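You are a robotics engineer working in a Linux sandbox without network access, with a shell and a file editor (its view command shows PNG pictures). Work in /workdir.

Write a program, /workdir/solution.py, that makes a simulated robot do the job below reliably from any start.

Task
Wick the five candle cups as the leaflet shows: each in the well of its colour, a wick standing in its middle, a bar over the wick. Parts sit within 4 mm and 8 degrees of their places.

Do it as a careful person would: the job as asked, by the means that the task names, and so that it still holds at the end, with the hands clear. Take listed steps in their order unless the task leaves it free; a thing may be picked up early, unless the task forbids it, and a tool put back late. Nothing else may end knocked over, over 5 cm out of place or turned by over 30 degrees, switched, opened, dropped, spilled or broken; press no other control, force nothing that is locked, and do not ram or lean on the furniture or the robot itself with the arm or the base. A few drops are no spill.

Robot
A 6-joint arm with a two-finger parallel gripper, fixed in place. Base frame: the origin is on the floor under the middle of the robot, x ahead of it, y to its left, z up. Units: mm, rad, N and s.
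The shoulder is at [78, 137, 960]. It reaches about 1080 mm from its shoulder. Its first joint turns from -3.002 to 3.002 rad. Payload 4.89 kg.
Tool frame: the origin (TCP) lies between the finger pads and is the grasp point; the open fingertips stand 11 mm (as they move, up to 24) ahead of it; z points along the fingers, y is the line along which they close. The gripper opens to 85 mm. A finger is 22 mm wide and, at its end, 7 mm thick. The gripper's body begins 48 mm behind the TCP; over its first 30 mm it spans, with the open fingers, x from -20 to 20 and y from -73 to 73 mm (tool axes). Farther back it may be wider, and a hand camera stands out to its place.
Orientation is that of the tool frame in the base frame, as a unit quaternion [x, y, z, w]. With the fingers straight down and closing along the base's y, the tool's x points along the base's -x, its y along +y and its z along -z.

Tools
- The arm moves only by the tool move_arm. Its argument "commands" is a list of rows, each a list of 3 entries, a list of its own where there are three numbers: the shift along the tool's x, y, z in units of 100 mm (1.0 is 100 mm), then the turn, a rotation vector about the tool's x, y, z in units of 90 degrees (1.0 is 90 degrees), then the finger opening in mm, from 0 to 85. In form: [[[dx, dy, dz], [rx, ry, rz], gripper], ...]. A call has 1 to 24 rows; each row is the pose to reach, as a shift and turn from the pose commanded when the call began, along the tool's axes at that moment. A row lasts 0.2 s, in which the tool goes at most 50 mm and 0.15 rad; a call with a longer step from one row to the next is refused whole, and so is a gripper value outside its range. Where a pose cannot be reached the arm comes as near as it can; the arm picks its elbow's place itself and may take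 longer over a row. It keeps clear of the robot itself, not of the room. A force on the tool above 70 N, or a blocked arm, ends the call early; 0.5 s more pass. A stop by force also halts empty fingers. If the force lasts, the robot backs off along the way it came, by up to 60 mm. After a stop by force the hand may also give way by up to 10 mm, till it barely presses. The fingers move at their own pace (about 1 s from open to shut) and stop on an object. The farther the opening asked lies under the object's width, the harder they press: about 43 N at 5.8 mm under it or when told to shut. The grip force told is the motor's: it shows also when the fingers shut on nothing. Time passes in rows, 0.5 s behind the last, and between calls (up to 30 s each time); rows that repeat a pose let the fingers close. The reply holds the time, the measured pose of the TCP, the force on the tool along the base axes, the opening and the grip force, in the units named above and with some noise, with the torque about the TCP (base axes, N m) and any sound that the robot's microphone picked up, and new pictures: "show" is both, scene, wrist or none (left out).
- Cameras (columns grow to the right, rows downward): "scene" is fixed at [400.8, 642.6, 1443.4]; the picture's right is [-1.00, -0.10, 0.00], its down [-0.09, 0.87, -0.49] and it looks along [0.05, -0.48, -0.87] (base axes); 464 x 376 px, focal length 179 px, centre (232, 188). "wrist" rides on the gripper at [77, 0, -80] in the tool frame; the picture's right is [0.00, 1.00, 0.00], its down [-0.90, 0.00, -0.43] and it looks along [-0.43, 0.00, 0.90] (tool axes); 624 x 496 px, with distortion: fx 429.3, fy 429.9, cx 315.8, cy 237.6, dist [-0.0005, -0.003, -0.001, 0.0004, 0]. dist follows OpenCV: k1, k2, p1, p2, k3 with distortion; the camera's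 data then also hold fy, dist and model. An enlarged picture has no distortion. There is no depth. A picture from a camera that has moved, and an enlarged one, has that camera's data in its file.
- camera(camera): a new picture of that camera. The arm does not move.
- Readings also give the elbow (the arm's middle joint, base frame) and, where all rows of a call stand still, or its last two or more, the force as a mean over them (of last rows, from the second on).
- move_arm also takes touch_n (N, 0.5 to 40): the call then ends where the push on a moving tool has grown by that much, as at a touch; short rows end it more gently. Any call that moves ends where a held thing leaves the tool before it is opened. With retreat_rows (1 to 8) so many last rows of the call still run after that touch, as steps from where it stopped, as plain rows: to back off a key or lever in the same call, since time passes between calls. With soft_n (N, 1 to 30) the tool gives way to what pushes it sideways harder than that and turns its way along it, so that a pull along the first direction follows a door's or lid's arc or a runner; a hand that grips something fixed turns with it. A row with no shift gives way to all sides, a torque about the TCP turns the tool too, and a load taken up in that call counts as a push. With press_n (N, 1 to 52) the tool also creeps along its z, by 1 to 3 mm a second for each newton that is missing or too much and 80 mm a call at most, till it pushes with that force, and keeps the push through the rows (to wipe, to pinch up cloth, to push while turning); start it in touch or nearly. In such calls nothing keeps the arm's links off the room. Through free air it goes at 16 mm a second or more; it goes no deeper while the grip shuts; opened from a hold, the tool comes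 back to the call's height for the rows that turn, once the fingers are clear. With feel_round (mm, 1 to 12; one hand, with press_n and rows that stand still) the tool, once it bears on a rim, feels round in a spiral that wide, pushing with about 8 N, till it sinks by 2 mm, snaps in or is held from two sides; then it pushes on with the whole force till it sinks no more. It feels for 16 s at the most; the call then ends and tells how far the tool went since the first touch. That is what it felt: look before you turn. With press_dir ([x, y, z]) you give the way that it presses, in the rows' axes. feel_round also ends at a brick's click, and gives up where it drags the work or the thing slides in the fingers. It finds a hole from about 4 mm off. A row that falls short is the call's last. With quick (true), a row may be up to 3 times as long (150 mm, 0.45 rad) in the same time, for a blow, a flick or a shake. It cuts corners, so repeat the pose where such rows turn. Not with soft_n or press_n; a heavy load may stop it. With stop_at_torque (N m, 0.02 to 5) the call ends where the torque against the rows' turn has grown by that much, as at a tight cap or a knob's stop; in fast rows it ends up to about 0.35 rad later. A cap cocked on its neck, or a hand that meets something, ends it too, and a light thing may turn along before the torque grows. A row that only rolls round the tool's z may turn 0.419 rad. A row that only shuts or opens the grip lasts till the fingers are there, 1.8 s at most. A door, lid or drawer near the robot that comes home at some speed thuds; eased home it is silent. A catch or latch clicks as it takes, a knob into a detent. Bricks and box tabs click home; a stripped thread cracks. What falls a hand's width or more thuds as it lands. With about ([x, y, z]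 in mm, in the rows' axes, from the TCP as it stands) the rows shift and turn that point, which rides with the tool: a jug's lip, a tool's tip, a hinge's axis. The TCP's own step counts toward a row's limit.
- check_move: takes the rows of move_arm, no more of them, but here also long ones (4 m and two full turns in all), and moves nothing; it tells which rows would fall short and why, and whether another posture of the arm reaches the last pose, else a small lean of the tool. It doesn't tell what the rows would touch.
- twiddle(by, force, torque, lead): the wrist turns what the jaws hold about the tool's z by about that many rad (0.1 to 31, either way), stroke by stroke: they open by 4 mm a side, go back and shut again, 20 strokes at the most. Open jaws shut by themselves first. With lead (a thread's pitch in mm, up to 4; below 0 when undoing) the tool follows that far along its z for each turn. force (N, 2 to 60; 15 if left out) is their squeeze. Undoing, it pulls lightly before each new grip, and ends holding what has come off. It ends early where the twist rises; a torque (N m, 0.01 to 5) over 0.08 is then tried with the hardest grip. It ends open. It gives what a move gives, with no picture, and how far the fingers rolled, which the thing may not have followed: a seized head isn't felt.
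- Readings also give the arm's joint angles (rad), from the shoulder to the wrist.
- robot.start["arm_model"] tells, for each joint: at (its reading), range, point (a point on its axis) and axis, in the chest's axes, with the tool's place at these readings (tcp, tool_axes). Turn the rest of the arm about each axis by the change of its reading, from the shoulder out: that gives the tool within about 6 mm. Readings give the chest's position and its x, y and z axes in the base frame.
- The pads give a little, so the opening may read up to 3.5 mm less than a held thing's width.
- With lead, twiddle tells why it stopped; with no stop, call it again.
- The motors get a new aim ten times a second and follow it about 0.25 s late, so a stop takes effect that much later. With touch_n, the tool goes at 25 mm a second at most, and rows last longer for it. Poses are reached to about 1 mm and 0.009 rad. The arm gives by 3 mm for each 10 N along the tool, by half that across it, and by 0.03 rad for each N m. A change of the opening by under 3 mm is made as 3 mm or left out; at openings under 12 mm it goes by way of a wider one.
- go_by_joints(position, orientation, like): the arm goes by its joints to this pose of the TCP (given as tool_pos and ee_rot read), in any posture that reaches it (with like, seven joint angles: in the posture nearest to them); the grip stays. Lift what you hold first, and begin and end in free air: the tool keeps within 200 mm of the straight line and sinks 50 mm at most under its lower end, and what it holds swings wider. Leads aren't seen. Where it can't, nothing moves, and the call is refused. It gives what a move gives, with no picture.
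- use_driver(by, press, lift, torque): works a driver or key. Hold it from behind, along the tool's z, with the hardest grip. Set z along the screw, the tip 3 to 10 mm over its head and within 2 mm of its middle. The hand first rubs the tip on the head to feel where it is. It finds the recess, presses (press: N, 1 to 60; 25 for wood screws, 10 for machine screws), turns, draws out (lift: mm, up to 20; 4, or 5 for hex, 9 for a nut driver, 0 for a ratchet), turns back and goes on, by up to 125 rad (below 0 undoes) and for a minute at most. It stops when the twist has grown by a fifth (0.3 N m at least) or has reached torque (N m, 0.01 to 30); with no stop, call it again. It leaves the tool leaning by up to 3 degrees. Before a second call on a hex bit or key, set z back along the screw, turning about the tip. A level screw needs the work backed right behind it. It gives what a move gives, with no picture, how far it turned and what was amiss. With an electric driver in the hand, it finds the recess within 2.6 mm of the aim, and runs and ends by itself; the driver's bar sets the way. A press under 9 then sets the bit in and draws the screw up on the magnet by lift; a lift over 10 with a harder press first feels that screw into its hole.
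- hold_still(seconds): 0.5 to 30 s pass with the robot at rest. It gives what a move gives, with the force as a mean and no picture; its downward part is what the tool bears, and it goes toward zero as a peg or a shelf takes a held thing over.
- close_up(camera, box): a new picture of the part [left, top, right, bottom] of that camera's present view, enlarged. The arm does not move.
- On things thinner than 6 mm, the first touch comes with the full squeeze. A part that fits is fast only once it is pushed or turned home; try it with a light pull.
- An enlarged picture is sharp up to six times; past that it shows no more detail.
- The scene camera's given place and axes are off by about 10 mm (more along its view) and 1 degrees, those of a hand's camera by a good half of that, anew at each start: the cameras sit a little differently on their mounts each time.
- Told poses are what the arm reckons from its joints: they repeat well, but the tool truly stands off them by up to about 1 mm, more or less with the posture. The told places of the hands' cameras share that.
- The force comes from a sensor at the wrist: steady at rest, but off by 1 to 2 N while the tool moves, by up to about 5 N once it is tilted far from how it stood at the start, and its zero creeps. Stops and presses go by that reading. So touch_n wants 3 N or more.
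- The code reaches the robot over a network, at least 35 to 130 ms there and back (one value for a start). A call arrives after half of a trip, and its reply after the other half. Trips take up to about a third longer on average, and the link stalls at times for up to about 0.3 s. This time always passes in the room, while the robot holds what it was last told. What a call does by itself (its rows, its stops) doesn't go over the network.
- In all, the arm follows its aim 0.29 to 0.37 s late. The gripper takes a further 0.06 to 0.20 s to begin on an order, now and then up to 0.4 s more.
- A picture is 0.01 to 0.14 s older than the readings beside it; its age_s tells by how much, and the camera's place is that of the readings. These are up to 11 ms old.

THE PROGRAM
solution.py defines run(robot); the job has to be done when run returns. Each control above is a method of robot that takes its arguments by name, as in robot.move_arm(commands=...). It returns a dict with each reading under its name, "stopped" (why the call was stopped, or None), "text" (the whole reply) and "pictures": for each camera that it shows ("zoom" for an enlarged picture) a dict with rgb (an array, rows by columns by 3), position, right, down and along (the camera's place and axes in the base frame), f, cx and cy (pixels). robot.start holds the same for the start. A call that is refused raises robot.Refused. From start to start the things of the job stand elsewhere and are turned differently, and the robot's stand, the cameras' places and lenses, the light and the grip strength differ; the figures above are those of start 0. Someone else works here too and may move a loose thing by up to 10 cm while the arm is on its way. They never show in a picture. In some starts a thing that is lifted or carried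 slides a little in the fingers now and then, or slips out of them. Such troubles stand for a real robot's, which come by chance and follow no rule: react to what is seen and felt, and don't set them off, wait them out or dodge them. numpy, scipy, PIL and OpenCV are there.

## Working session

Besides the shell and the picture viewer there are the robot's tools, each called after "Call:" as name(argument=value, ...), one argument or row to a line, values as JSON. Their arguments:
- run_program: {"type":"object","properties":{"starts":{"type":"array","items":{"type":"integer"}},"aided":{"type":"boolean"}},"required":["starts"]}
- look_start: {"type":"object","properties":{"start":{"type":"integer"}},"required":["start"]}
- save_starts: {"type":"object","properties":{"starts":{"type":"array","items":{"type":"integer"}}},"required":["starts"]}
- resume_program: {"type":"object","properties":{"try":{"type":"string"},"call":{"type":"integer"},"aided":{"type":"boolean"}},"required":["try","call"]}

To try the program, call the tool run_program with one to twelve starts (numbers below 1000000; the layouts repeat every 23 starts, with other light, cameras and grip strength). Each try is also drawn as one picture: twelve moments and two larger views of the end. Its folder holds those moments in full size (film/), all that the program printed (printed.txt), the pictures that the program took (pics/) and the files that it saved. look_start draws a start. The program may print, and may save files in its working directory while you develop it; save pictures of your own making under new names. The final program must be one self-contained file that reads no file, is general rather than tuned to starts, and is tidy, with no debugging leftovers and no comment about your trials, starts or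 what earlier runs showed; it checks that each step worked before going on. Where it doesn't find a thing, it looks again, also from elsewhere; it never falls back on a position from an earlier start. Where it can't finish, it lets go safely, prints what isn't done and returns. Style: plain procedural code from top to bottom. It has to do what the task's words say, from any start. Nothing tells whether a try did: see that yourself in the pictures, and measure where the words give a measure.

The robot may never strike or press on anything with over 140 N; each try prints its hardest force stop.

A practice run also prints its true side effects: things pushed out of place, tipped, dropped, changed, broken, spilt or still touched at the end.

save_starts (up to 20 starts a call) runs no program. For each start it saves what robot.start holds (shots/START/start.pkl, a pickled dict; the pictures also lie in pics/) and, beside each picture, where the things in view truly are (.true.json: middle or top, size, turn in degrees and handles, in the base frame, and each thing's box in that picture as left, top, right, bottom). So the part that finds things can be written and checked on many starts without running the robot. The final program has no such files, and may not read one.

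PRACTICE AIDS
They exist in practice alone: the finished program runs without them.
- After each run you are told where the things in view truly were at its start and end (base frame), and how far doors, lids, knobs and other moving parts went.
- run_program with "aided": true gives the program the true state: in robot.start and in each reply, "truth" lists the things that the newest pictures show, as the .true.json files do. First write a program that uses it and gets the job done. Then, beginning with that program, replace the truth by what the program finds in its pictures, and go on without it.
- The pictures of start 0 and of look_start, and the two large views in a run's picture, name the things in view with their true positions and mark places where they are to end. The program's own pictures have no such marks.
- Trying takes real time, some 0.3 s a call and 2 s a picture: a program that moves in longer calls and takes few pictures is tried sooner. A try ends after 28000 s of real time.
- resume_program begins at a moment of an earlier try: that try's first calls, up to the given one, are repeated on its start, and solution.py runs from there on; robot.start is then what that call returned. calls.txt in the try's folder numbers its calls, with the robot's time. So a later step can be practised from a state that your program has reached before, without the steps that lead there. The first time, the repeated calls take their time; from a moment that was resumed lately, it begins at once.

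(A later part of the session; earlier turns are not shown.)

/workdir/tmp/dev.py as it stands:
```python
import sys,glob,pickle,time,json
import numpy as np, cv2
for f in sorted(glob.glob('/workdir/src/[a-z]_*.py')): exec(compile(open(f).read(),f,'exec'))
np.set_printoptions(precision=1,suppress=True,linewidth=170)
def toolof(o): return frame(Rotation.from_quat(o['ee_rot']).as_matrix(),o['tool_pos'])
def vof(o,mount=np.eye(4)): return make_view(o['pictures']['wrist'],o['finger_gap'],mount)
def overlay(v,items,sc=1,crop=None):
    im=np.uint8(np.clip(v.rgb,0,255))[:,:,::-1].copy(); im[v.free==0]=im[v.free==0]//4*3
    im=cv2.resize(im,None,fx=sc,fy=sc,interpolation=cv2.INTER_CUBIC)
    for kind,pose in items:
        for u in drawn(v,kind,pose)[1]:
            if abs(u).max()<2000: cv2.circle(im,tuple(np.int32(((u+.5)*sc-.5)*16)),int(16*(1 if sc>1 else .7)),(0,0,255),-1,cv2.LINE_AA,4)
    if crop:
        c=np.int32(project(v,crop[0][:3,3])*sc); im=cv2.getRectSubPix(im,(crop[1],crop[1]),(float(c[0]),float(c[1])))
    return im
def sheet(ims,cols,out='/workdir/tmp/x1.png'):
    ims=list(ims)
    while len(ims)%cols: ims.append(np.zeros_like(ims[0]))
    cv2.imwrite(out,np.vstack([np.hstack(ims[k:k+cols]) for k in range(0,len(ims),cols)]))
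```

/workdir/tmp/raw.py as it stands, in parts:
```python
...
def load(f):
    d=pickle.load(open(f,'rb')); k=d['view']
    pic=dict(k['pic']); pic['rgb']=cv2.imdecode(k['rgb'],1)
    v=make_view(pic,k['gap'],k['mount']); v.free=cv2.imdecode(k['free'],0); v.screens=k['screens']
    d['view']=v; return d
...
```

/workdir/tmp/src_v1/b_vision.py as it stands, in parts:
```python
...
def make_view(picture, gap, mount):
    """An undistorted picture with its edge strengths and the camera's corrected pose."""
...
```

Call:
run_program(
  starts=[23,26,5,29,7,9,10,37],
  aided=true,
)

```text
start 23: the program ran to its end; ended at 457 s after 168 calls; force stops 0; side effects: none; picture: runs/011_start23/film.png
truly, at the start (base frame, mm): pouring jig middle [405.0, 684.0, 762.0], turned 0.0 degrees; candle cup middle [72.0, 578.0, 776.0], turned -108.0 degrees; tabbed wick middle [518.0, 384.0, 780.0], turned 133.0 degrees; centring bar middle [654.0, 581.0, 763.0], turned 0.0 degrees; candle cup middle [94.0, 417.0, 773.0], turned -155.0 degrees; tabbed wick middle [645.0, 457.0, 789.0], turned 0.0 degrees; centring bar middle [755.0, 570.0, 763.0], turned 0.0 degrees; candle cup middle [210.0, 570.0, 776.0], turned 0.0 degrees; tabbed wick middle [720.0, 461.0, 789.0], turned -4.0 degrees; centring bar middle [639.0, 709.0, 755.0], turned 5.0 degrees; candle cup middle [318.0, 415.0, 772.0], turned 144.0 degrees; tabbed wick middle [604.0, 503.0, 789.0], turned -145.0 degrees; centring bar middle [764.0, 715.0, 753.0], turned -106.0 degrees; candle cup middle [449.0, 454.0, 776.0], turned -80.0 degrees; tabbed wick middle [675.0, 512.0, 789.0], turned 0.0 degrees; centring bar middle [655.0, 670.0, 763.0], turned 0.0 degrees
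truly, at the end (base frame, mm): pouring jig middle [405.0, 684.0, 762.0], turned 0.0 degrees; candle cup middle [261.0, 691.0, 790.0], turned -118.0 degrees; tabbed wick middle [550.0, 692.0, 809.0], turned 143.0 degrees; centring bar middle [333.0, 691.0, 820.0], turned 90.0 degrees; candle cup middle [333.0, 692.0, 790.0], turned 164.0 degrees; tabbed wick middle [406.0, 691.0, 809.0], turned 20.0 degrees; centring bar middle [476.0, 692.0, 820.0], turned 90.0 degrees; candle cup middle [406.0, 691.0, 790.0], turned -43.0 degrees; tabbed wick middle [476.0, 692.0, 809.0], turned 28.0 degrees; centring bar middle [405.0, 690.0, 820.0], turned -90.0 degrees; candle cup middle [476.0, 692.0, 790.0], turned 124.0 degrees; tabbed wick middle [261.0, 692.0, 809.0], turned -112.0 degrees; centring bar middle [549.0, 691.0, 820.0], turned -90.0 degrees; candle cup middle [550.0, 692.0, 790.0], turned -94.0 degrees; tabbed wick middle [333.0, 692.0, 809.0], turned 30.0 degrees; centring bar middle [260.0, 691.0, 820.0], turned 90.0 degrees
end t=457 undone []

start 26: the program ran to its end; ended at 411 s after 154 calls; force stops 0; side effects: none; picture: runs/011_start26/film.png
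truly, at the start (base frame, mm): pouring jig middle [205.0, 684.0, 762.0], turned 0.0 degrees; candle cup middle [-23.0, 447.0, 776.0], turned 81.0 degrees; tabbed wick middle [297.0, 388.0, 780.0], turned 173.0 degrees; centring bar middle [428.0, 585.0, 761.0], turned 48.0 degrees; candle cup middle [-61.0, 572.0, 776.0], turned -63.0 degrees; tabbed wick middle [445.0, 457.0, 789.0], turned 0.0 degrees; centring bar middle [555.0, 570.0, 763.0], turned 0.0 degrees; candle cup middle [-169.0, 564.0, 776.0], turned 39.0 degrees; tabbed wick middle [533.0, 456.0, 789.0], turned 147.0 degrees; centring bar middle [490.0, 735.0, 752.0], turned -145.0 degrees; candle cup middle [-137.0, 476.0, 776.0], turned -119.0 degrees; tabbed wick middle [415.0, 512.0, 789.0], turned 0.0 degrees; centring bar middle [555.0, 608.0, 763.0], turned -165.0 degrees; candle cup middle [173.0, 475.0, 776.0], turned 165.0 degrees; tabbed wick middle [475.0, 512.0, 789.0], turned 0.0 degrees; centring bar middle [455.0, 670.0, 763.0], turned 0.0 degrees
truly, at the end (base frame, mm): pouring jig middle [205.0, 684.0, 762.0], turned 0.0 degrees; candle cup middle [62.0, 691.0, 790.0], turned 81.0 degrees; centring bar middle [133.0, 692.0, 820.0], turned 90.0 degrees; candle cup middle [133.0, 692.0, 790.0], turned -53.0 degrees; tabbed wick middle [205.0, 693.0, 809.0], turned 30.0 degrees; centring bar middle [277.0, 692.0, 820.0], turned 90.0 degrees; candle cup middle [205.0, 692.0, 790.0], turned 40.0 degrees; tabbed wick middle [277.0, 693.0, 809.0], turned 176.0 degrees; centring bar middle [348.0, 693.0, 820.0], turned 91.0 degrees; candle cup middle [277.0, 692.0, 790.0], turned -119.0 degrees; tabbed wick middle [62.0, 692.0, 809.0], turned 40.0 degrees; centring bar middle [206.0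, 692.0, 820.0], turned -90.0 degrees; candle cup middle [349.0, 693.0, 790.0], turned 126.0 degrees; tabbed wick middle [132.0, 693.0, 809.0], turned 30.0 degrees; centring bar middle [61.0, 691.0, 820.0], turned 91.0 degrees; candle leaflet middle [205.0, 845.0, 873.0], turned 0.0 degrees
end t=411 undone []

start 5: the program ran to its end; ended at 410 s after 153 calls; force stops 0; side effects: none; picture: runs/011_start5/film.png
truly, at the start (base frame, mm): pouring jig middle [205.0, 684.0, 762.0], turned 0.0 degrees; candle cup middle [-47.0, 563.0, 776.0], turned -170.0 degrees; centring bar middle [455.0, 570.0, 763.0], turned 0.0 degrees; candle cup middle [-179.0, 518.0, 776.0], turned 143.0 degrees; tabbed wick middle [445.0, 457.0, 789.0], turned 0.0 degrees; centring bar middle [555.0, 570.0, 763.0], turned 0.0 degrees; candle cup middle [8.0, 441.0, 776.0], turned 106.0 degrees; tabbed wick middle [505.0, 457.0, 789.0], turned 0.0 degrees; centring bar middle [455.0, 620.0, 763.0], turned 0.0 degrees; candle cup middle [-160.0, 423.0, 774.0], turned -165.0 degrees; centring bar middle [624.0, 636.0, 752.0], turned -33.0 degrees; candle cup middle [158.0, 490.0, 776.0], turned 77.0 degrees; centring bar middle [487.0, 681.0, 761.0], turned 153.0 degrees
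truly, at the end (base frame, mm): pouring jig middle [205.0, 684.0, 762.0], turned 0.0 degrees; candle cup middle [62.0, 692.0, 790.0], turned -179.0 degrees; centring bar middle [134.0, 692.0, 820.0], turned 90.0 degrees; candle cup middle [133.0, 692.0, 790.0], turned 133.0 degrees; tabbed wick middle [205.0, 692.0, 809.0], turned 30.0 degrees; centring bar middle [277.0, 693.0, 820.0], turned 90.0 degrees; candle cup middle [206.0, 692.0, 790.0], turned 126.0 degrees; tabbed wick middle [277.0, 693.0, 809.0], turned 30.0 degrees; centring bar middle [61.0, 691.0, 820.0], turned 90.0 degrees; candle cup middle [277.0, 692.0, 790.0], turned 155.0 degrees; tabbed wick middle [61.0, 692.0, 809.0], turned 40.0 degrees; centring bar middle [349.0, 692.0, 820.0], turned -90.0 degrees; candle cup middle [349.0, 691.0, 790.0], turned 37.0 degrees; tabbed wick middle [134.0, 693.0, 809.0], turned 30.0 degrees; centring bar middle [205.0, 691.0, 820.0], turned 90.0 degrees; candle leaflet middle [228.0, 848.0, 873.0], turned 0.0 degrees
end t=410 undone []

start 29: the program crashed; ended at 902 s after 331 calls; force stops 0; side effects: wick stem3 is still touched; picture: runs/011_start29/film.png
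truly, at the start (base frame, mm): pouring jig middle [205.0, 684.0, 762.0], turned 0.0 degrees; candle cup middle [-107.0, 520.0, 776.0], turned 86.0 degrees; tabbed wick middle [335.0, 337.0, 780.0], turned -160.0 degrees; centring bar middle [455.0, 570.0, 763.0], turned 0.0 degrees; candle cup middle [109.0, 418.0, 773.0], turned 152.0 degrees; tabbed wick middle [445.0, 457.0, 789.0], turned 0.0 degrees; centring bar middle [555.0, 570.0, 763.0], turned 0.0 degrees; candle cup middle [245.0, 469.0, 776.0], turned 173.0 degrees; tabbed wick middle [505.0, 457.0, 789.0], turned 0.0 degrees; centring bar middle [455.0, 620.0, 763.0], turned 0.0 degrees; candle cup middle [-177.0, 522.0, 776.0], turned 1.0 degrees; tabbed wick middle [415.0, 512.0, 789.0], turned 0.0 degrees; centring bar middle [616.0, 663.0, 755.0], turned -59.0 degrees; candle cup middle [126.0, 550.0, 776.0], turned 120.0 degrees; tabbed wick middle [475.0, 512.0, 789.0], turned 0.0 degrees; centring bar middle [495.0, 689.0, 757.0], turned -53.0 degrees
truly, at the end (base frame, mm): pouring jig middle [205.0, 684.0, 762.0], turned 0.0 degrees; candle cup middle [61.0, 692.0, 790.0], turned 66.0 degrees; tabbed wick middle [349.0, 692.0, 809.0], turned -131.0 degrees; centring bar middle [133.0, 693.0, 820.0], turned 90.0 degrees; candle cup middle [133.0, 693.0, 790.0], turned -159.0 degrees; tabbed wick middle [208.0, 676.0, 810.0], turned 18.0 degrees; centring bar middle [350.0, 692.0, 820.0], turned 90.0 degrees; candle cup middle [207.0, 691.0, 790.0], turned -132.0 degrees; tabbed wick middle [206.0, 688.0, 876.0], turned 19.0 degrees; centring bar middle [62.0, 691.0, 820.0], turned 90.0 degrees; candle cup middle [277.0, 693.0, 790.0], turned 84.0 degrees; tabbed wick middle [62.0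, 692.0, 809.0], turned 39.0 degrees; centring bar middle [616.0, 663.0, 755.0], turned -59.0 degrees; candle cup middle [350.0, 692.0, 790.0], turned 67.0 degrees; tabbed wick middle [133.0, 693.0, 809.0], turned 28.0 degrees; candle leaflet middle [205.0, 845.0, 873.0], turned 0.0 degrees
truly, parts that move: small shipping carton left bottom flap turns from 90 (shut) to 0 (open) degrees: 0 at the start, 0 to 0 on the way, 0 at the end
Looking again: a cup isn't where it was
Looking again: a wick isn't where it was
Looking again: a wick isn't where it was
Looking again: no way to hold a wick
Looking again: no way to hold a wick
Looking again: no way to hold a wick
Looking again: no way to hold a wick
Looking again: no way to hold a wick
Looking again: no way to hold a wick
Traceback (most recent call last):
  File "solution.py", line 1556, in run
    do_job(world)
    ~~~~~~^^^^^^^
  File "solution.py", line 1530, in do_job
    do_step(world, due[0])
    ~~~~~~~^^^^^^^^^^^^^^^
  File "solution.py", line 1513, in do_step
    carry_out(world, *chosen)
    ~~~~~~~~~^^^^^^^^^^^^^^^^
  File "solution.py", line 1488, in carry_out
    put(world, well if ready else None)
    ~~~^^^^^^^^^^^^^^^^^^^^^^^^^^^^^^^^
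  File "solution.py", line 1425, in put
    view = travel(world, aside(world, hover, 32 if kind == "bar" and target is not None else 0), picture=True)
  File "solution.py", line 987, in travel
    return move_freely(world, rise + path + sink, picture=picture)
  File "solution.py", line 927, in move_freely
    view = move(world, poses + poses[-1:] * (2 if picture else 0), step, picture)
  File "solution.py", line 919, in move
    view = take_reply(world, world.robot.move_arm(commands=commands, **options, **show))
                             ~~~~~~~~~~~~~~~~~~~~^^^^^^^^^^^^^^^^^^^^^^^^^^^^^^^^^^^^^^
  File "solution.py", line 1582, in g
    if world.reply['t'] > CAP: log('CAP'); raise SystemError('cap')
                                           ^^^^^^^^^^^^^^^^^^^^^^^^
SystemError: cap

start 7: the program ran to its end; ended at 481 s after 176 calls; force stops 0; side effects: none; picture: runs/011_start7/film.png
truly, at the start (base frame, mm): pouring jig middle [355.0, 684.0, 762.0], turned 0.0 degrees; candle cup middle [46.0, 613.0, 776.0], turned 3.0 degrees; tabbed wick middle [476.0, 378.0, 746.0], turned 23.0 degrees; centring bar middle [605.0, 570.0, 763.0], turned 0.0 degrees; candle cup middle [280.0, 480.0, 776.0], turned -27.0 degrees; centring bar middle [705.0, 570.0, 763.0], turned 0.0 degrees; candle cup middle [214.0, 582.0, 776.0], turned 95.0 degrees; candle cup middle [33.0, 463.0, 776.0], turned -60.0 degrees; centring bar middle [728.0, 717.0, 755.0], turned -170.0 degrees; candle cup middle [134.0, 444.0, 776.0], turned 98.0 degrees; centring bar middle [630.0, 623.0, 762.0], turned -10.0 degrees; blue t-shirt middle [-222.0, 360.0, 777.0], its own corners (two of the hem, then the upper outer ends) [[-180.0, 342.0, 748.0], [-246.0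, 347.0, 747.0], [-313.0, 343.0, 747.0], [-167.0, 404.0, 747.0]], the middle of its top edge [-261.0, 371.0, 782.0], 20% lying open; candle leaflet middle [355.0, 845.0, 873.0], turned 0.0 degrees; candle board middle [355.0, 585.0, 750.0], turned 0.0 degrees
truly, at the end (base frame, mm): pouring jig middle [355.0, 684.0, 762.0], turned 0.0 degrees; candle cup middle [210.0, 692.0, 790.0], turned -7.0 degrees; centring bar middle [211.0, 691.0, 820.0], turned 90.0 degrees; candle cup middle [283.0, 693.0, 790.0], turned 23.0 degrees; tabbed wick middle [356.0, 692.0, 809.0], turned 30.0 degrees; centring bar middle [356.0, 691.0, 820.0], turned -90.0 degrees; candle cup middle [356.0, 691.0, 790.0], turned 55.0 degrees; tabbed wick middle [427.0, 692.0, 809.0], turned 20.0 degrees; centring bar middle [498.0, 692.0, 820.0], turned -90.0 degrees; candle cup middle [427.0, 691.0, 790.0], turned -120.0 degrees; tabbed wick middle [210.0, 692.0, 809.0], turned 40.0 degrees; centring bar middle [428.0, 692.0, 820.0], turned -91.0 degrees; candle cup middle [498.0, 692.0, 790.0], turned 58.0 degrees; tabbed wick middle [282.0, 693.0, 809.0], turned 30.0 degrees; centring bar middle [283.0, 692.0, 820.0], turned 90.0 degrees; candle leaflet middle [355.0, 845.0, 873.0], turned 0.0 degrees
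truly, parts that move: small shipping carton left bottom flap turns from 90 (shut) to 0 (open) degrees: 0 at the start, 0 to 0 on the way, 0 at the end
end t=481 undone []

start 9: the program ran to its end; ended at 528 s after 193 calls; force stops 0; side effects: none; picture: runs/011_start9/film.png
truly, at the start (base frame, mm): pouring jig middle [205.0, 684.0, 762.0], turned 0.0 degrees; candle cup middle [-9.0, 568.0, 776.0], turned 88.0 degrees; tabbed wick middle [376.0, 374.0, 780.0], turned 42.0 degrees; centring bar middle [455.0, 570.0, 763.0], turned 0.0 degrees; candle cup middle [142.0, 485.0, 776.0], turned -156.0 degrees; tabbed wick middle [445.0, 457.0, 789.0], turned 0.0 degrees; centring bar middle [555.0, 570.0, 763.0], turned 0.0 degrees; candle cup middle [-102.0, 437.0, 776.0], turned 81.0 degrees; tabbed wick middle [531.0, 451.0, 789.0], turned -20.0 degrees; centring bar middle [455.0, 620.0, 763.0], turned 0.0 degrees; candle cup middle [-5.0, 471.0, 776.0], turned -145.0 degrees; tabbed wick middle [415.0, 512.0, 789.0], turned 0.0 degrees; centring bar middle [582.0, 711.0, 757.0], turned 116.0 degrees; candle cup middle [-147.0, 598.0, 776.0], turned -78.0 degrees; tabbed wick middle [475.0, 512.0, 789.0], turned 0.0 degrees; centring bar middle [465.0, 733.0, 755.0], turned -12.0 degrees
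truly, at the end (base frame, mm): pouring jig middle [205.0, 684.0, 762.0], turned 0.0 degrees; candle cup middle [61.0, 692.0, 790.0], turned 88.0 degrees; centring bar middle [132.0, 692.0, 820.0], turned 90.0 degrees; candle cup middle [133.0, 692.0, 790.0], turned -116.0 degrees; tabbed wick middle [205.0, 691.0, 809.0], turned 30.0 degrees; centring bar middle [277.0, 692.0, 820.0], turned 90.0 degrees; candle cup middle [205.0, 691.0, 790.0], turned 91.0 degrees; tabbed wick middle [277.0, 693.0, 809.0], turned 11.0 degrees; centring bar middle [61.0, 692.0, 820.0], turned 90.0 degrees; candle cup middle [277.0, 692.0, 790.0], turned -125.0 degrees; tabbed wick middle [61.0, 693.0, 809.0], turned 40.0 degrees; centring bar middle [348.0, 691.0, 820.0], turned 90.0 degrees; candle cup middle [348.0, 692.0, 790.0], turned -158.0 degrees; tabbed wick middle [132.0, 693.0, 809.0], turned 30.0 degrees; centring bar middle [205.0, 691.0, 820.0], turned -90.0 degrees; candle leaflet middle [205.0, 845.0, 873.0], turned 0.0 degrees
end t=528 undone []

start 10: the program ran to its end; ended at 415 s after 154 calls; force stops 0; side effects: none; picture: runs/011_start10/film.png
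truly, at the start (base frame, mm): pouring jig middle [355.0, 734.0, 762.0], turned 0.0 degrees; candle cup middle [4.0, 622.0, 776.0], turned 171.0 degrees; tabbed wick middle [512.0, 494.0, 789.0], turned 57.0 degrees; centring bar middle [605.0, 620.0, 763.0], turned 0.0 degrees; candle cup middle [359.0, 567.0, 776.0], turned -60.0 degrees; tabbed wick middle [595.0, 507.0, 789.0], turned 0.0 degrees; centring bar middle [705.0, 620.0, 763.0], turned 0.0 degrees; candle cup middle [278.0, 557.0, 776.0], turned 75.0 degrees; tabbed wick middle [655.0, 507.0, 789.0], turned 0.0 degrees; centring bar middle [678.0, 793.0, 751.0], turned 114.0 degrees; candle cup middle [42.0, 516.0, 776.0], turned -154.0 degrees; tabbed wick middle [565.0, 562.0, 789.0], turned 0.0 degrees; centring bar middle [758.0, 753.0, 755.0], turned -147.0 degrees; candle cup middle [149.0, 496.0, 776.0], turned 72.0 degrees; tabbed wick middle [625.0, 562.0, 789.0], turned 0.0 degrees; centring bar middle [637.0, 696.0, 761.0], turned -28.0 degrees
truly, at the end (base frame, mm): pouring jig middle [355.0, 734.0, 762.0], turned 0.0 degrees; candle cup middle [210.0, 742.0, 790.0], turned 161.0 degrees; tabbed wick middle [283.0, 742.0, 809.0], turned 86.0 degrees; centring bar middle [210.0, 741.0, 820.0], turned 90.0 degrees; candle cup middle [283.0, 742.0, 790.0], turned 0.0 degrees; tabbed wick middle [427.0, 743.0, 809.0], turned 21.0 degrees; centring bar middle [356.0, 741.0, 820.0], turned 90.0 degrees; candle cup middle [355.0, 741.0, 790.0], turned 45.0 degrees; centring bar middle [427.0, 743.0, 820.0], turned 90.0 degrees; candle cup middle [427.0, 742.0, 790.0], turned 146.0 degrees; tabbed wick middle [210.0, 742.0, 809.0], turned 28.0 degrees; centring bar middle [499.0, 742.0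, 820.0], turned -90.0 degrees; candle cup middle [499.0, 742.0, 790.0], turned 35.0 degrees; tabbed wick middle [355.0, 742.0, 809.0], turned 30.0 degrees; centring bar middle [283.0, 742.0, 820.0], turned 90.0 degrees; candle leaflet middle [355.0, 895.0, 873.0], turned 0.0 degrees
truly, parts that move: small shipping carton back bottom flap turns from 90 (shut) to 0 (open) degrees: 0 at the start, 0 to 0 on the way, 0 at the end; small shipping carton left bottom flap turns from 90 (shut) to 0 (open) degrees: 0 at the start, 0 to 0 on the way, 0 at the end
end t=415 undone []

start 37: the program ran to its end; ended at 583 s after 190 calls; force stops 0; side effects: none; picture: runs/011_start37/film.png
truly, at the start (base frame, mm): pouring jig middle [105.0, 684.0, 762.0], turned 0.0 degrees; candle cup middle [-262.0, 466.0, 776.0], turned 76.0 degrees; centring bar middle [285.0, 563.0, 755.0], turned 44.0 degrees; candle cup middle [-20.0, 466.0, 776.0], turned 157.0 degrees; tabbed wick middle [345.0, 457.0, 789.0], turned 0.0 degrees; centring bar middle [482.0, 593.0, 762.0], turned 3.0 degrees; candle cup middle [85.0, 537.0, 776.0], turned -177.0 degrees; tabbed wick middle [405.0, 457.0, 789.0], turned 0.0 degrees; centring bar middle [355.0, 620.0, 763.0], turned 0.0 degrees; candle cup middle [-176.0, 416.0, 772.0], turned 8.0 degrees; tabbed wick middle [315.0, 512.0, 789.0], turned 0.0 degrees; centring bar middle [460.0, 732.0, 752.0], turned -129.0 degrees; candle cup middle [107.0, 468.0, 776.0], turned -178.0 degrees; tabbed wick middle [375.0, 512.0, 789.0], turned 0.0 degrees; centring bar middle [341.0, 700.0, 757.0], turned -162.0 degrees; candle board middle [105.0, 585.0, 750.0], turned 0.0 degrees
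truly, at the end (base frame, mm): pouring jig middle [105.0, 684.0, 762.0], turned 0.0 degrees; candle cup middle [-39.0, 692.0, 790.0], turned 55.0 degrees; centring bar middle [34.0, 692.0, 820.0], turned 90.0 degrees; candle cup middle [34.0, 692.0, 790.0], turned 177.0 degrees; tabbed wick middle [105.0, 692.0, 809.0], turned 30.0 degrees; centring bar middle [106.0, 692.0, 820.0], turned 90.0 degrees; candle cup middle [105.0, 692.0, 790.0], turned -147.0 degrees; tabbed wick middle [176.0, 692.0, 809.0], turned 30.0 degrees; centring bar middle [-38.0, 692.0, 820.0], turned 90.0 degrees; candle cup middle [177.0, 691.0, 790.0], turned -4.0 degrees; tabbed wick middle [-39.0, 692.0, 809.0], turned 41.0 degrees; centring bar middle [249.0, 692.0, 820.0], turned -90.0 degrees; candle cup middle [249.0, 692.0, 790.0], turned 172.0 degrees; tabbed wick middle [33.0, 692.0, 809.0], turned 40.0 degrees; centring bar middle [341.0, 700.0, 757.0], turned -162.0 degrees; candle leaflet middle [108.0, 849.0, 873.0], turned 1.0 degrees
Looking again: stopped in row 5: the held thing left the tool; the commanded pose is now the measured one
Looking again: a cup isn't where it was
Looking again: no way to hold a bar
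Looking again: no way to hold a bar
Not done: the bar at well 4.
end t=583 undone [('bar', 3)]
```

```bash
cd /workdir; grep -v ' stock \|in cup' runs/011_start29/log.txt | cut -c1-260 | sed -n '/ pick wick/,$p' | head -120 | awk '{ if ($3=="parts:") {s=$1" "$2; for(i=4;i<=NF;i++) s=s" "$i; print substr(s,1,260)} else print substr($0,1,150)}' | tail -n +14
```

```text
  81   244s   put missed 1.6 off [ 0.2 -0.2] force [0.6, 0.1, 1.1] stopped in row 4: the force on the tool 
  82   245s   slid off [ 0.3  0.1 -0.1] force [0.5, -1.6, -0.1] None
  84   249s     left wick mark 0.83 d [ 0.3  1.4 -0. ] rot [0. 0. 0.] vs truth [ 0.3  0.7 -0.5] tilt 0/0
  84   249s pick wick [444.4 456.5 789. ] tilt 0 -> well 2 2 cost 0 grip 3/21 lean 0
  85   253s     pick wick mark 0.85 d [0.3 0.5 0. ] rot [0. 0. 0.] vs truth [-0.3 -0.   0. ] tilt 0/0
  87   256s   grip missed 0.3 gap 3.2 force 39 None
  88   260s     hold wick mark 0.80 d [ 0.1 -0.4 -0. ] rot [ 0.1 -0.1  0. ] vs truth [-0.2 -0.1  0.1] tilt 8/8
  88   260s     target cup mark 0.71 d [-0.4 -0.8  0. ] rot [0. 0. 0.] vs truth [-0.4  0.4 -0.5] tilt 0/0
  90   265s   put missed 3.1 off [0.2 0.5] force [0.5, -0.3, 1.0] stopped in row 4: the force on the tool 
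  91   267s   slid off [-0.1 -0.7  0. ] force [1.1, -1.3, -0.2] None
  93   271s     left wick mark 0.86 d [-0.2  0.8 -0. ] rot [0. 0. 0.] vs truth [-0.1  0.  -0.5] tilt 0/0
  93   271s pick wick [505.3 456.7 789. ] tilt 0 -> well 3 3 cost 0 grip 3/21 lean 0
  94   274s     pick wick mark 0.83 d [-0.3  0.5  0. ] rot [ 0.   0.  -0.1] vs truth [0.  0.2 0. ] tilt 0/0
  96   278s   grip missed -0.1 gap 3.2 force 39 None
  97   282s     hold wick mark 0.78 d [ 0.  -0.3 -0. ] rot [ 0.1 -0.2 -0. ] vs truth [ 0.1 -0.2 -0.1] tilt 8/8
  97   282s     target cup mark 0.59 d [0.4 0.1 0. ] rot [0. 0. 0.] vs truth [-0.5  0.3 -0.5] tilt 0/0
  99   287s   put missed 1.4 off [ 0.4 -0.1] force [0.6, -0.2, 1.0] stopped in row 4: the force on the tool 
 100   289s   slid off [-0.3  0.2 -0.1] force [1.5, -1.7, -0.1] None
 102   292s     left wick mark 0.84 d [ 0.1  1.6 -0. ] rot [ 0. -0.  0.] vs truth [ 0.1 -0.1 -0.5] tilt 0/0
 102   292s pick wick [-166.7  544.6  774.6] tilt 1 -> well 4 4 cost 0 grip 3/21 lean 1
 103   296s     pick wick mark 0.02 d [-1.4 -0.7  0. ] rot [ 1.5 -0.3 -0. ] 
 103   296s TROUBLE [-165.8  545.2  854.1] a wick isn't where it was
107 306s b(454,570,762 t0 0.72) b(454,620,762 t0 0.73) b(555,570,762 t4 0.69) b(616,663,754 t0 0.66) b(494,689,756 t90 0.57) c0(61,691,789 t0 0.70) c1(132,692,790 t0 0.81) c2(205,691,789 t0 0.77) c3(277,692,790 t0 0.78) c4(349,691,790 t0 0.86) w(61,6
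120 342s b(455,570,762 t3 0.72) b(455,621,762 t11 0.66) b(555,570,762 t5 0.67) b(616,663,754 t0 0.67) b(494,689,756 t90 0.58) c0(61,691,789 t0 0.63) c1(133,692,790 t0 0.78) c2(204,692,790 t0 0.73) c3(277,693,790 t0 0.77) c4(349,692,789 t0 0.79) w(61,
 120   342s pick wick [341.6 674.1 806.8] tilt 26 -> well 4 4 cost 3 grip 3/21 lean 11
 121   352s     pick wick mark 0.27 d [3.9 0.1 0. ] rot [-0.6 -0.2 -0. ] vs truth [ 68.6 -19.8  -2.2] tilt 26/0
 121   352s TROUBLE [333.6 658.6 883.4] a wick isn't where it was
125 360s b(454,570,762 t1 0.74) b(455,620,762 t4 0.68) b(555,570,762 t5 0.67) b(618,663,753 t3 0.67) b(494,689,757 t88 0.56) c0(61,691,789 t0 0.63) c1(133,692,790 t0 0.78) c2(204,691,790 t0 0.73) c3(277,692,790 t0 0.75) c4(349,691,789 t0 0.83) w(61,6
139 395s b(455,570,762 t1 0.81) b(455,621,761 t8 0.82) b(555,570,762 t2 0.78) b(616,663,754 t4 0.67) b(495,689,756 t88 0.63) c0(61,691,789 t0 0.63) c1(133,693,789 t0 0.76) c2(206,692,789 t1 0.57) c3(277,693,790 t0 0.76) c4(349,691,789 t0 0.80) w(61,6
 139   395s pick wick [277.5 693.3 812.3] tilt 0 -> well 3 3 cost 0 grip 3/21 lean 0
 140   403s     pick wick mark 0.85 d [-0.1 -1.2 -0. ] rot [ 0.6  0.6 -0. ] vs truth [ 0.3 -1.9  3.3] tilt 0/0
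 142   407s   grip missed -0.2 gap 3.2 force 39 None
 143   410s     hold wick mark 0.78 d [ 0.  -0.3 -0.1] rot [-0.1 -0.7  0. ] vs truth [-0.2 -0.8  3.7] tilt 7/9
 143   410s     target cup mark 0.60 d [0.1 0.7 0. ] rot [ 0. -0.  0.] vs truth [ 0.2 -0.1 -0.5] tilt 0/0
 145   414s   put missed 4.9 off [ 0.1 -0.4] force [0.9, 0.5, 1.0] stopped in row 4: the force on the tool 
 146   416s   slid off [ 0.3 -0.   0. ] force [0.6, -1.6, 0.5] None
 148   420s     left wick mark 0.87 d [ 0.1  1.5 -0. ] rot [-0.  0.  0.] vs truth [ 0.1 -0.3 -0.5] tilt 0/0
 148   420s pick wick [335.1 336.7 780. ] tilt 0 -> well 4 4 cost 0 grip 3/21 lean 0
 149   423s     pick wick mark 0.79 d [-0.4 -0.2  0. ] rot [ 0.  0. -0.] vs truth [-0.3 -0.6  0. ] tilt 0/0
 151   427s   grip missed -0.5 gap 3.2 force 38 None
 152   431s     hold wick mark 0.78 d [0.  0.6 0. ] rot [ 0.1 -0.2 -0. ] vs truth [-0.8  0.3  0.4] tilt 8/8
 152   431s     target cup mark 0.74 d [ 0.2 -0.3  0. ] rot [ 0.  0. -0.] vs truth [-0.7 -0.1 -0.5] tilt 0/0
 154   436s   put missed 1.6 off [0.2 0.5] force [0.3, 0.3, 0.0] stopped in row 4: the force on the tool 
 155   438s   slid off [-0.1 -0.2  0.2] force [0.6, -1.5, 0.2] None
 157   441s     left wick mark 0.88 d [0.3 0.6 0. ] rot [-0.  0.  0.] vs truth [ 0.4 -0.2 -0.5] tilt 0/0
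161 452s b(455,570,762 t1 0.81) b(455,621,761 t8 0.82) b(555,570,762 t2 0.78) b(616,663,754 t4 0.67) b(495,689,756 t88 0.63) c0(61,691,789 t0 0.71) c1(133,692,790 t0 0.78) c2(204,692,789 t0 0.74) c3(277,693,790 t0 0.78) c4(349,692,789 t0 0.83) w(61,6
 161   452s pick bar [455.2 621.1 762. ] tilt 8 -> well 0 0 cost 3 grip 16/34 lean 8
 162   456s     pick bar mark 0.67 d [-0.1 -0.7  0.1] rot [-6.   0.5  0.8] vs truth [ 0.2  0.4 -1. ] tilt 3/0
 162   456s pick bar [455.2 620.4 762. ] tilt 2 -> well 0 0 cost 3 grip 16/34 lean 2
 163   459s     pick bar mark 0.73 d [ 0.  -0.3  0.1] rot [-3.9  0.2 -0.6] vs truth [ 0.2  0.1 -0.9] tilt 1/0
 165   464s   grip missed 0.6 gap 16.0 force 28 None
 167   470s     hold bar mark 0.61 d [ 0.  -0.2  1. ] rot [-0.   0.4  0.2] vs truth [-0.7 -0.1 -0.4] tilt 0/1
 167   470s     target cup mark 0.66 d [ 0.4 -0.4  0. ] rot [ 0.  0. -0.] vs truth [ 0.5 -0.1 -0.5] tilt 0/0
 167   470s     target wick mark 0.80 d [ 0.1  0.1 -1. ] rot [-0.4  0.  -0. ] vs truth [-0.4  0.7 -0.5] tilt 0/0
 169   475s   put missed 0.5 off [0.3 0. ] force [0.3, -0.1, 0.8] stopped in row 3: the force on the tool 
 171   478s     left bar mark 0.76 d [ 1.  -0.6  0.2] rot [-0.7 -0.8 -0.2] vs truth [ 0.   0.7 -0.8] tilt 1/0
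 172   480s     left bar mark 0.74 d [ 0.9 -0.4  0.3] rot [ 0.  -1.1 -0. ] vs truth [-0.1  0.9 -0.7] tilt 1/0
 172   480s pick bar [455.1 570.1 762.3] tilt 1 -> well 1 1 cost 2 grip 16/34 lean 1
 174   488s     pick bar mark 0.69 d [-0.1 -0.3  0.1] rot [-4.  -0.3 -0.1] vs truth [-0.  -0.1 -0.6] tilt 3/0
 176   492s   grip missed 0.4 gap 16.0 force 35 None
 177   497s     hold bar mark 0.66 d [-0.  -0.3  0.4] rot [2.1 0.1 0.1] vs truth [-0.4 -0.  -0.9] tilt 2/3
 177   497s     target cup mark 0.64 d [-0.1  0.7  0. ] rot [ 0. -0.  0.] vs truth [-0.  -0.  -0.5] tilt 0/0
 177   497s     target wick mark 0.80 d [ 0.1  1.  -1.6] rot [-0.   0.1 -0.1] vs truth [ 0.5  1.2 -0.5] tilt 0/0
 179   502s   put missed 0.3 off [-0.3  0.2] force [0.3, 0.4, 0.1] stopped in row 3: the force on the tool 
 181   506s     left bar mark 0.75 d [-0.2  0.9  0. ] rot [ 0.2 -1.5  0.7] vs truth [-0.1  0.2 -0.9] tilt 2/0
 181   506s pick bar [495.1 689.6 756.3] tilt 88 -> well 2 None cost 8 grip 66/84 lean 1
 182   515s     pick bar mark 0.62 d [-0.2 -0.   0.5] rot [ 0.4  0.  -0.1] vs truth [-0.2  0.6 -0.3] tilt 89/90
 184   519s   grip missed 0.4 gap 65.9 force 26 None
 185   523s     hold bar mark 0.62 d [-0.6 -0.   0.8] rot [ 0.3 -0.  -0.1] vs truth [-0.4  0.4  0.2] tilt 89/91
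191 536s b(555,570,762 t2 0.78) b(616,663,754 t4 0.67) c0(61,691,789 t0 0.71) c1(133,692,790 t0 0.78) c2(204,694,787 t1 0.54) c3(277,695,791 t5 0.67) c4(349,693,788 t0 0.67) w(61,692,809 t0 0.81) w(133,693,810 t0 0.81) w(277,693,814 t1 0.71) w(349,69
 191   536s pick bar [555.  570.4 762.1] tilt 2 -> well 4 4 cost 3 grip 16/34 lean 2
 192   544s     pick bar mark 0.60 d [-0.1 -0.2  0.1] rot [-4.2 -0.5  0. ] vs truth [-0.1  0.2 -0.8] tilt 2/0
 194   549s   grip missed 0.3 gap 16.0 force 35 None
 196   556s     hold bar mark 0.66 d [-0.1  0.1  0.7] rot [1.7 1.  0. ] vs truth [-0.4  0.7 -0.7] tilt 2/2
 196   556s     target cup mark 0.67 d [-0.1  0.   0. ] rot [0. 0. 0.] vs truth [-1.   0.3 -0.5] tilt 0/0
 196   556s     target wick mark 0.88 d [-0.4  0.2 -0.7] rot [-0.3  0.1 -0.1] vs truth [-0.  -0.1 -0.5] tilt 0/0
 198   560s   put missed 0.6 off [ 0.4 -0.2] force [-0.1, 0.6, 1.0] stopped in row 3: the force on the tool 
 200   564s     left bar mark 0.73 d [ 0.6 -0.5  0.1] rot [-0.7  0.3 -0.1] vs truth [-0.3 -0.3 -0.9] tilt 1/0
204 574s b(616,663,754 t4 0.67) c0(61,692,789 t0 0.71) c1(133,692,790 t0 0.77) c2(204,692,790 t0 0.75) c3(277,693,790 t1 0.80) c4(349,692,790 t1 0.81) w(61,692,809 t0 0.81) w(133,693,810 t0 0.81) w(277,693,815 t0 0.67) w(349,692,809 t0 0.83) b(62,691
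 204   574s pick wick [277.1 693.3 815.2] tilt 0 -> well 2 2 cost 0 grip 3/21 lean 0
 205   578s     pick wick mark 0.86 d [-0.1 -1.4 -0. ] rot [-0.1  0.   0. ] vs truth [-0.  -2.1  6.1] tilt 1/0
 207   581s   grip missed 0.5 gap 3.2 force 38 None
 208   584s     hold wick mark 0.86 d [ 1.3 -6.8 -2.1] rot [-0.3 11.7  0. ] vs truth [-0.2  0.   1.2] tilt 20/21
 209   587s     hold wick mark 0.90 d [ 0.  -0.1  0. ] rot [ 0.1 -0.  -0. ] vs truth [ 0.2 -0.8  1. ] tilt 8/9
 209   587s     target cup mark 0.67 d [-0.2 -0.1  0. ] rot [ 0. -0. -0.] vs truth [-0.1  0.2 -0.5] tilt 0/0
 211   591s   put missed 22.0 off [-0.2  0.7] force [0.3, 0.1, -0.7] stopped in row 3: the force on the tool 
 213   594s     hold wick mark 0.88 d [ 0.2 -5.5  0. ] rot [-0.4 11.2  0.1] vs truth [-0.3  0.5 -1.2] tilt 20/20
 214   597s     hold wick mark 0.85 d [-0.  -8.8  4.5] rot [ 0.2 11.5  0.1] vs truth [-0.2 -1.1  1.3] tilt 19/21
 215   599s     hold wick mark 0.82 d [-0.1 -6.2  1.7] rot [ 0.2 11.8  0.1] vs truth [-0.2 -0.8 -0.1] tilt 20/23
 216   603s     hold wick mark 0.89 d [-0.1  0.4 -0. ] rot [0.1 0.3 0. ] vs truth [-0.8 -0.5 -0.1] tilt 0/3
222 617s b(616,663,754 t4 0.67) c0(61,690,789 t1 0.55) c1(133,694,791 t4 0.58) c2(205,693,787 t2 0.55) c3(277,693,793 t5 0.82) c4(349,692,790 t1 0.81) w(61,692,809 t0 0.81) w(133,693,810 t0 0.81) w(349,692,809 t0 0.83) b(62,690,819 t0 0.75) b(132,691
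 222   617s TROUBLE [181.6 437.2 995.3] no way to hold a wick
226 629s b(616,663,754 t4 0.67) c0(61,690,789 t1 0.55) c1(133,693,790 t1 0.74) c2(206,690,790 t0 0.73) c3(277,693,790 t1 0.76) c4(349,691,789 t0 0.70) w(61,692,809 t0 0.81) w(133,693,810 t0 0.81) w(349,692,809 t0 0.83) b(62,690,819 t0 0.75) b(132,692
 226   629s pick wick [144.8 498.7 789. ] tilt 0 -> well 2 2 cost 0 grip 3/21 lean 0
 227   632s     pick wick mark 0.88 d [-0.2  1.   0. ] rot [0. 0. 0.] vs truth [-0.3  0.7  0. ] tilt 0/0
 229   636s   grip missed 0.3 gap 3.2 force 39 None
 230   639s     hold wick mark 0.90 d [ 1.3 -6.7  3.9] rot [-0.2 12.   0. ] vs truth [-0.3  0.2  0.9] tilt 20/21
 231   642s     hold wick mark 0.90 d [ 0.1 -6.3  2.2] rot [ 0.  12.6  0.1] vs truth [-0.1 -0.3  1. ] tilt 21/22
 232   644s     hold wick mark 0.88 d [-0.  -7.   2.7] rot [ 0.1 11.7  0. ] vs truth [-0.9 -1.6  1.2] tilt 20/22
 233   647s     hold wick mark 0.78 d [-0.  -4.4  1.3] rot [ 0.2 12.2  0. ] vs truth [-0.9 -0.6  0.3] tilt 20/23
 234   650s     hold wick mark 0.78 d [ 0.6 -3.6  2.3] rot [ 0.1 14.4 -0. ] vs truth [-0.6  1.3 -0.2] tilt 22/23
 235   653s     hold wick mark 0.76 d [ 0.   0.7 -0.8] rot [-0.  -1.3  0. ] vs truth [-0.1  2.2 -0.5] tilt 1/1
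241 668s b(616,663,754 t4 0.67) c0(61,690,789 t1 0.58) c1(132,694,792 t6 0.61) c2(206,691,788 t0 0.57) c3(277,693,793 t5 0.78) c4(349,691,789 t0 0.70) w(61,692,809 t0 0.81) w(133,693,810 t0 0.81) w(349,692,809 t0 0.83) b(62,691,819 t0 0.75) b(133,691
 241   668s TROUBLE [181.4 437.8 994.6] no way to hold a wick
245 679s b(616,663,754 t4 0.67) c0(61,690,789 t1 0.58) c1(132,693,789 t1 0.71) c2(205,690,789 t0 0.73) c3(277,693,790 t1 0.76) c4(349,692,789 t0 0.69) w(61,692,809 t0 0.81) w(133,693,810 t0 0.81) w(349,692,809 t0 0.83) b(62,691,819 t0 0.75) b(132,693
 245   679s pick wick [145.2 498.2 789. ] tilt 0 -> well 2 2 cost 0 grip 3/21 lean 0
 246   683s     pick wick mark 0.89 d [-0.4  0.6  0. ] rot [0. 0. 0.] vs truth [-0.3 -0.2  0. ] tilt 0/0
```

```bash
cd /workdir; grep -v ' stock \|in cup\|target\| hold \|left\|missed' runs/011_start37/log.txt | tail -n 22 | sed 's/c[0-4]([^)]*) //g' | cut -c1-330; python - <<'E'
import pickle,glob
for s in (5,26,37):
    seen=[]
    for f in sorted(glob.glob(f'runs/011_start{s}/d*.pkl')):
        import types,sys
        d=pickle.load(open(f,'rb'))
        for t in d['truth'] or []:
            if 'leaflet' in t['name'] and (not seen or seen[-1][1]!=t['centre']): seen.append((f[-22:],t['centre']))
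    print(s,seen)
E
```

```text
  98   294s pick wick [406.  456.7 789.4] tilt 0 -> well 3 3 cost 0 grip 3/21 lean 0
  99   298s     pick wick mark 0.83 d [-0.1  0.3  0. ] rot [0. 0. 0.] vs truth [1.  0.1 0.4] tilt 0/0
 105   312s   slid off [-0.4 -0.4 -0.1] force [-0.1, -0.1, 1.2] None
 107   316s pick wick [182.9 398.  780.4] tilt 0 -> well 4 4 cost 0 grip 3/21 lean 0
 108   320s     pick wick mark 0.87 d [0.2 0.2 0. ] rot [0. 0. 0.] vs truth [1.  0.2 0.4] tilt 0/0
 114   334s   slid off [-0.1 -0.4  0.2] force [0.6, -0.3, 0.7] None
 120   349s parts: b(286,562,754 t1 0.67) b(356,620,762 t1 0.71) b(461,732,751 t8 0.65) b(483,593,761 t11 0.64) b(-9,724,786 t63 0.68) w(-38,692,809 t0 0.81) w(34,692,809 t0 0.78) w(106,691,809 t0 0.79) w(177,691,809 t0 0.82) w(249,692,810 t0 0.78)
 124   363s parts: b(286,562,754 t1 0.67) b(356,620,762 t1 0.71) b(461,732,751 t8 0.65) b(483,593,761 t11 0.64) b(0,723,781 t69 0.55) w(-38,692,809 t0 0.82) w(34,692,810 t0 0.82) w(106,691,809 t0 0.82) w(176,691,813 t0 0.65) w(249,692,810 t0 0.78)
 124   363s pick bar [356.1 620.2 762.6] tilt 1 -> well 0 0 cost 2 grip 16/34 lean 1
 126   373s     pick bar mark 0.70 d [-0.3 -0.2  0.1] rot [-2.3 -0.3 -0.2] vs truth [ 0.8 -0.  -0.3] tilt 0/0
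 133   390s pick bar [286.1 562.8 754.5] tilt 1 -> well 1 1 cost 0 grip 16/34 lean 1
 134   394s     pick bar mark 0.76 d [0.  0.3 0.1] rot [-1.5  0.6 -0.5] vs truth [ 1.1  0.1 -0.4] tilt 2/0
 142   411s pick bar [483.3 593.3 761.1] tilt 11 -> well 2 2 cost 6 grip 66/84 lean 11
 143   416s     pick bar mark 0.83 d [0.  0.1 0.2] rot [-0.9  0.3 -0.1] vs truth [ 0.3  0.4 -0.7] tilt 11/11
 151   436s pick bar [461.3 732.  751.1] tilt 8 -> well 4 4 cost 4 grip 16/34 lean 8
 153   444s     pick bar mark 0.74 d [0.  0.1 0. ] rot [-1.8  0.  -0.1] vs truth [ 1.3  0.2 -0.9] tilt 10/11
 164   470s parts: b(0,723,781 t69 0.55) w(-38,692,809 t0 0.82) w(34,692,810 t0 0.82) w(106,691,809 t0 0.82) w(177,691,810 t0 0.81) w(249,692,810 t0 0.78) b(-37,692,820 t1 0.79) b(34,692,819 t0 0.69) b(106,691,819 t0 0.74) b(250,692,819 t1 0.71)
 168   485s parts: w(-38,692,809 t0 0.82) w(34,692,810 t0 0.82) w(106,691,809 t0 0.82) w(177,691,814 t0 0.65) w(249,692,810 t0 0.78) b(-37,692,819 t0 0.75) b(34,692,819 t1 0.77) b(106,691,819 t1 0.85) b(250,692,819 t1 0.71)
 172   503s parts: w(-38,692,809 t0 0.82) w(34,692,810 t0 0.82) w(106,691,809 t0 0.82) w(177,691,809 t0 0.84) w(249,692,810 t0 0.78) b(-37,692,819 t1 0.78) b(34,692,819 t0 0.68) b(106,691,819 t0 0.77) b(250,692,819 t1 0.73)
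 185   553s parts: w(-38,692,809 t0 0.82) w(34,692,810 t0 0.82) w(106,691,809 t0 0.82) w(177,691,813 t0 0.66) w(249,692,810 t0 0.78) b(-37,692,819 t0 0.81) b(34,692,819 t0 0.72) b(106,691,819 t0 0.73) b(250,692,819 t0 0.72) b(-9,729,782 t62 0.74)
 189   580s parts: w(-38,692,809 t0 0.82) w(34,692,810 t0 0.82) w(106,691,809 t0 0.82) w(177,691,809 t0 0.83) w(249,692,810 t0 0.78) b(-37,692,819 t1 0.78) b(34,692,819 t0 0.69) b(106,691,819 t0 0.75) b(250,692,819 t1 0.69) b(-12,727,781 t63 0.69)
 190   583s END undone [('bar', 3)] cpu 113
5 [('rt5/d0013_pick_cup.pkl', [228.0, 848.0, 873.0])]
26 [('t26/d0013_pick_cup.pkl', [205.0, 845.0, 873.0])]
37 [('t37/d0016_hold_cup.pkl', [108.0, 849.0, 873.0])]
```

```bash
cd /workdir; ls runs/011_start37/pics | head -30 | tr '\n' ' '; cat runs/011_start37/pics/004_wrist.json | tr -d ' \n' | cut -c1-500; echo; for d in runs/01[01]_start*; do echo -n "$d: "; grep -m1 'parts:' $d/log.txt | sed 's/.*parts://' | tr ')' '\n' | awk '{k=substr($1,1,1); if(k!="") m[k]=m[k]" "$NF} END{print "c"m["c"]" | w"m["w"]" | b"m["b"]}'; done; grep -c . runs/011*/log.txt; grep -h TROUBLE runs/011_start{23,26,5,7,9,10}/log.txt; grep -h 'in cup' runs/011*/log.txt | awk '{print $6}' | sort -n | head -40 | tr '\n' ' '
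```

```text
000_scene.json 000_scene.png 000_wrist.json 000_wrist.png 001_wrist.json 001_wrist.png 003_wrist.json 003_wrist.png 004_wrist.json 004_wrist.png 006_wrist.json 006_wrist.png 007_wrist.json 007_wrist.png 009_wrist.json 009_wrist.png 010_wrist.json 010_wrist.png 012_wrist.json 012_wrist.png 013_wrist.json 013_wrist.png 015_wrist.json 015_wrist.png 016_wrist.json 016_wrist.png 017_wrist.json 017_wrist.png 019_wrist.json 019_wrist.png {"position":[234.7,565.7,1064.9],"right":[-0.5003,-0.8658,-0.0022],"down":[-0.7808,0.4501,0.4333],"along":[-0.3742,0.2185,-0.9013],"f":429.3,"cx":315.8,"cy":237.6,"fy":429.9,"dist":[-0.0005,-0.003,-0.001,0.0004,0],"model":"radial","age_s":0.032}

runs/010_start1: c 0.84 0.81 0.77 0.72 0.72 | w 0.83 0.81 0.78 0.77 0.71 | b 0.79 0.79 0.76 0.72 0.69
runs/010_start12: c 0.86 0.79 0.78 0.78 0.60 | w 0.81 0.80 0.80 0.80 0.77 | b 0.81 0.76 0.72 0.65 0.63
runs/010_start14: c 0.82 0.80 0.77 0.72 0.70 | w 0.82 0.80 0.79 0.75 0.74 | b 0.76 0.75 0.69 0.68 0.64
runs/010_start2: c 0.84 0.78 0.71 0.69 0.64 | w 0.80 0.79 0.78 0.75 0.72 | b 0.76 0.75 0.74 0.70 0.63
runs/010_start20: c 0.85 0.83 0.81 0.76 0.76 | w 0.83 0.82 0.81 0.77 0.74 | b 0.78 0.76 0.76 0.72 0.70
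runs/010_start4: c 0.73 0.72 0.71 | w 0.82 0.79 0.79 0.73 0.73 | b 0.77 0.76 0.75 0.70 0.66
runs/011_start10: c 0.80 0.79 0.76 0.67 0.63 | w 0.79 0.78 0.76 0.73 0.73 | b 0.75 0.67 0.66 0.66 0.64
runs/011_start23: c 0.82 0.81 0.80 0.78 0.76 | w 0.84 0.81 0.77 0.73 0.72 | b 0.80 0.78 0.76 0.72 0.66
runs/011_start26: c 0.82 0.81 0.79 0.74 0.70 | w 0.81 0.80 0.79 0.75 0.72 | b 0.78 0.75 0.75 0.70 0.64
runs/011_start29: c 0.78 0.77 0.75 0.75 0.74 | w 0.78 0.78 0.75 0.72 0.58 | b 0.79 0.71 0.69 0.66 0.57
runs/011_start37: c 0.80 0.78 0.78 0.76 0.72 | w 0.81 0.81 0.77 0.74 0.70 | b 0.74 0.71 0.65 0.64
runs/011_start5: c 0.85 0.81 0.79 0.76 0.70 | w 0.83 0.81 0.81 0.80 0.74 | b 0.82 0.80 0.76 0.76 0.72
runs/011_start7: c 0.83 0.81 0.80 0.78 0.77 | w 0.85 0.84 0.79 0.76 0.76 | b 0.80 0.76 0.75 0.74 0.72
runs/011_start9: c 0.85 0.79 0.77 0.71 0.71 | w 0.80 0.80 0.78 0.75 0.73 | b 0.81 0.76 0.74 0.74 0.62
runs/011_start10/log.txt:161
runs/011_start23/log.txt:185
runs/011_start26/log.txt:167
runs/011_start29/log.txt:411
runs/011_start37/log.txt:225
runs/011_start5/log.txt:162
runs/011_start7/log.txt:188
runs/011_start9/log.txt:219
0.00 0.00 0.00 0.00 0.00 0.00 0.36 0.36 0.38 0.44 0.53 0.54 0.59 0.60 0.60 0.61 0.61 0.62 0.63 0.63 0.64 0.66 0.67 0.67 0.68 0.68 0.69 0.70 0.70 0.70 0.71 0.72 0.72 0.73 0.73 0.73 0.74 0.75 0.75 0.76 
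```

```bash
cd /workdir; cat > tmp/sv.py <<'E'
exec(open('/workdir/tmp/dev.py').read())
def log(*a,**k): pass
def pics(run): return sorted(glob.glob(run+'/pics/*_wrist.png'))[1:]
def pview(f,mount,gap=85):
    p=json.load(open(f[:-4]+'.json')); p['rgb']=cv2.imread(f)[:,:,::-1].copy(); return make_view(p,gap,mount)
def first_world(run):
    s=sorted(glob.glob(run+'/s0*.pkl'))[0]; return Record(**pickle.load(open(s,'rb'))), int(s[-8:-4])
def survey(run,n=12):
    w,call=first_world(run); return w,[pview(f,w.mount) for f in pics(run)[:n]]
E
cat > tmp/t11.py <<'E'
exec(open('/workdir/tmp/sv.py').read())
w,vs=survey(sys.argv[1])
sheet([cv2.resize(overlay(v,[(p.kind,p.pose) for p in w.parts]),None,fx=.8,fy=.8,interpolation=cv2.INTER_AREA) for v in vs],4)
E
python tmp/t11.py runs/011_start37; cp tmp/x1.png tmp/x2.png;  python tmp/t11.py runs/010_start4; grep -m3 'parts:\|jig \[' runs/010_start4/log.txt | cut -c1-500
```

```text
  12    38s jig [185.9 673.5 774.3] -0.13223865635422485 board [185.5 574.7 749.3] -0.16878952005410086 mount [-1.2  5.2  2.9]
  12    38s parts: c0(-80,465,776 t0 0.73) c4(-9,561,776 t0 0.72) c2(217,444,776 t0 0.71) w(485,445,789 t0 0.82) w(395,500,789 t0 0.79) w(455,500,789 t0 0.79) w(344,431,789 t0 0.73) w(425,445,789 t0 0.73) b(435,559,762 t5 0.77) b(535,559,762 t4 0.76) b(435,608,762 t0 0.75) b(496,711,754 t0 0.70) b(572,671,754 t1 0.66)
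  49   152s parts: w(485,445,789 t0 0.81) w(395,500,789 t0 0.72) w(455,500,789 t0 0.77) w(344,431,789 t0 0.73) w(425,445,789 t0 0.78) b(435,559,762 t4 0.75) b(535,559,761 t4 0.71) b(435,610,762 t11 0.66) b(497,711,754 t2 0.67) b(573,671,754 t3 0.72) c0(42,681,790 t0 0.69) c2(185,681,789 t0 0.73) c4(329,680,789 t0 0.82) c1(-192,428,776 t0 0.79) c3(-179,604,776 t0 0.77)
```

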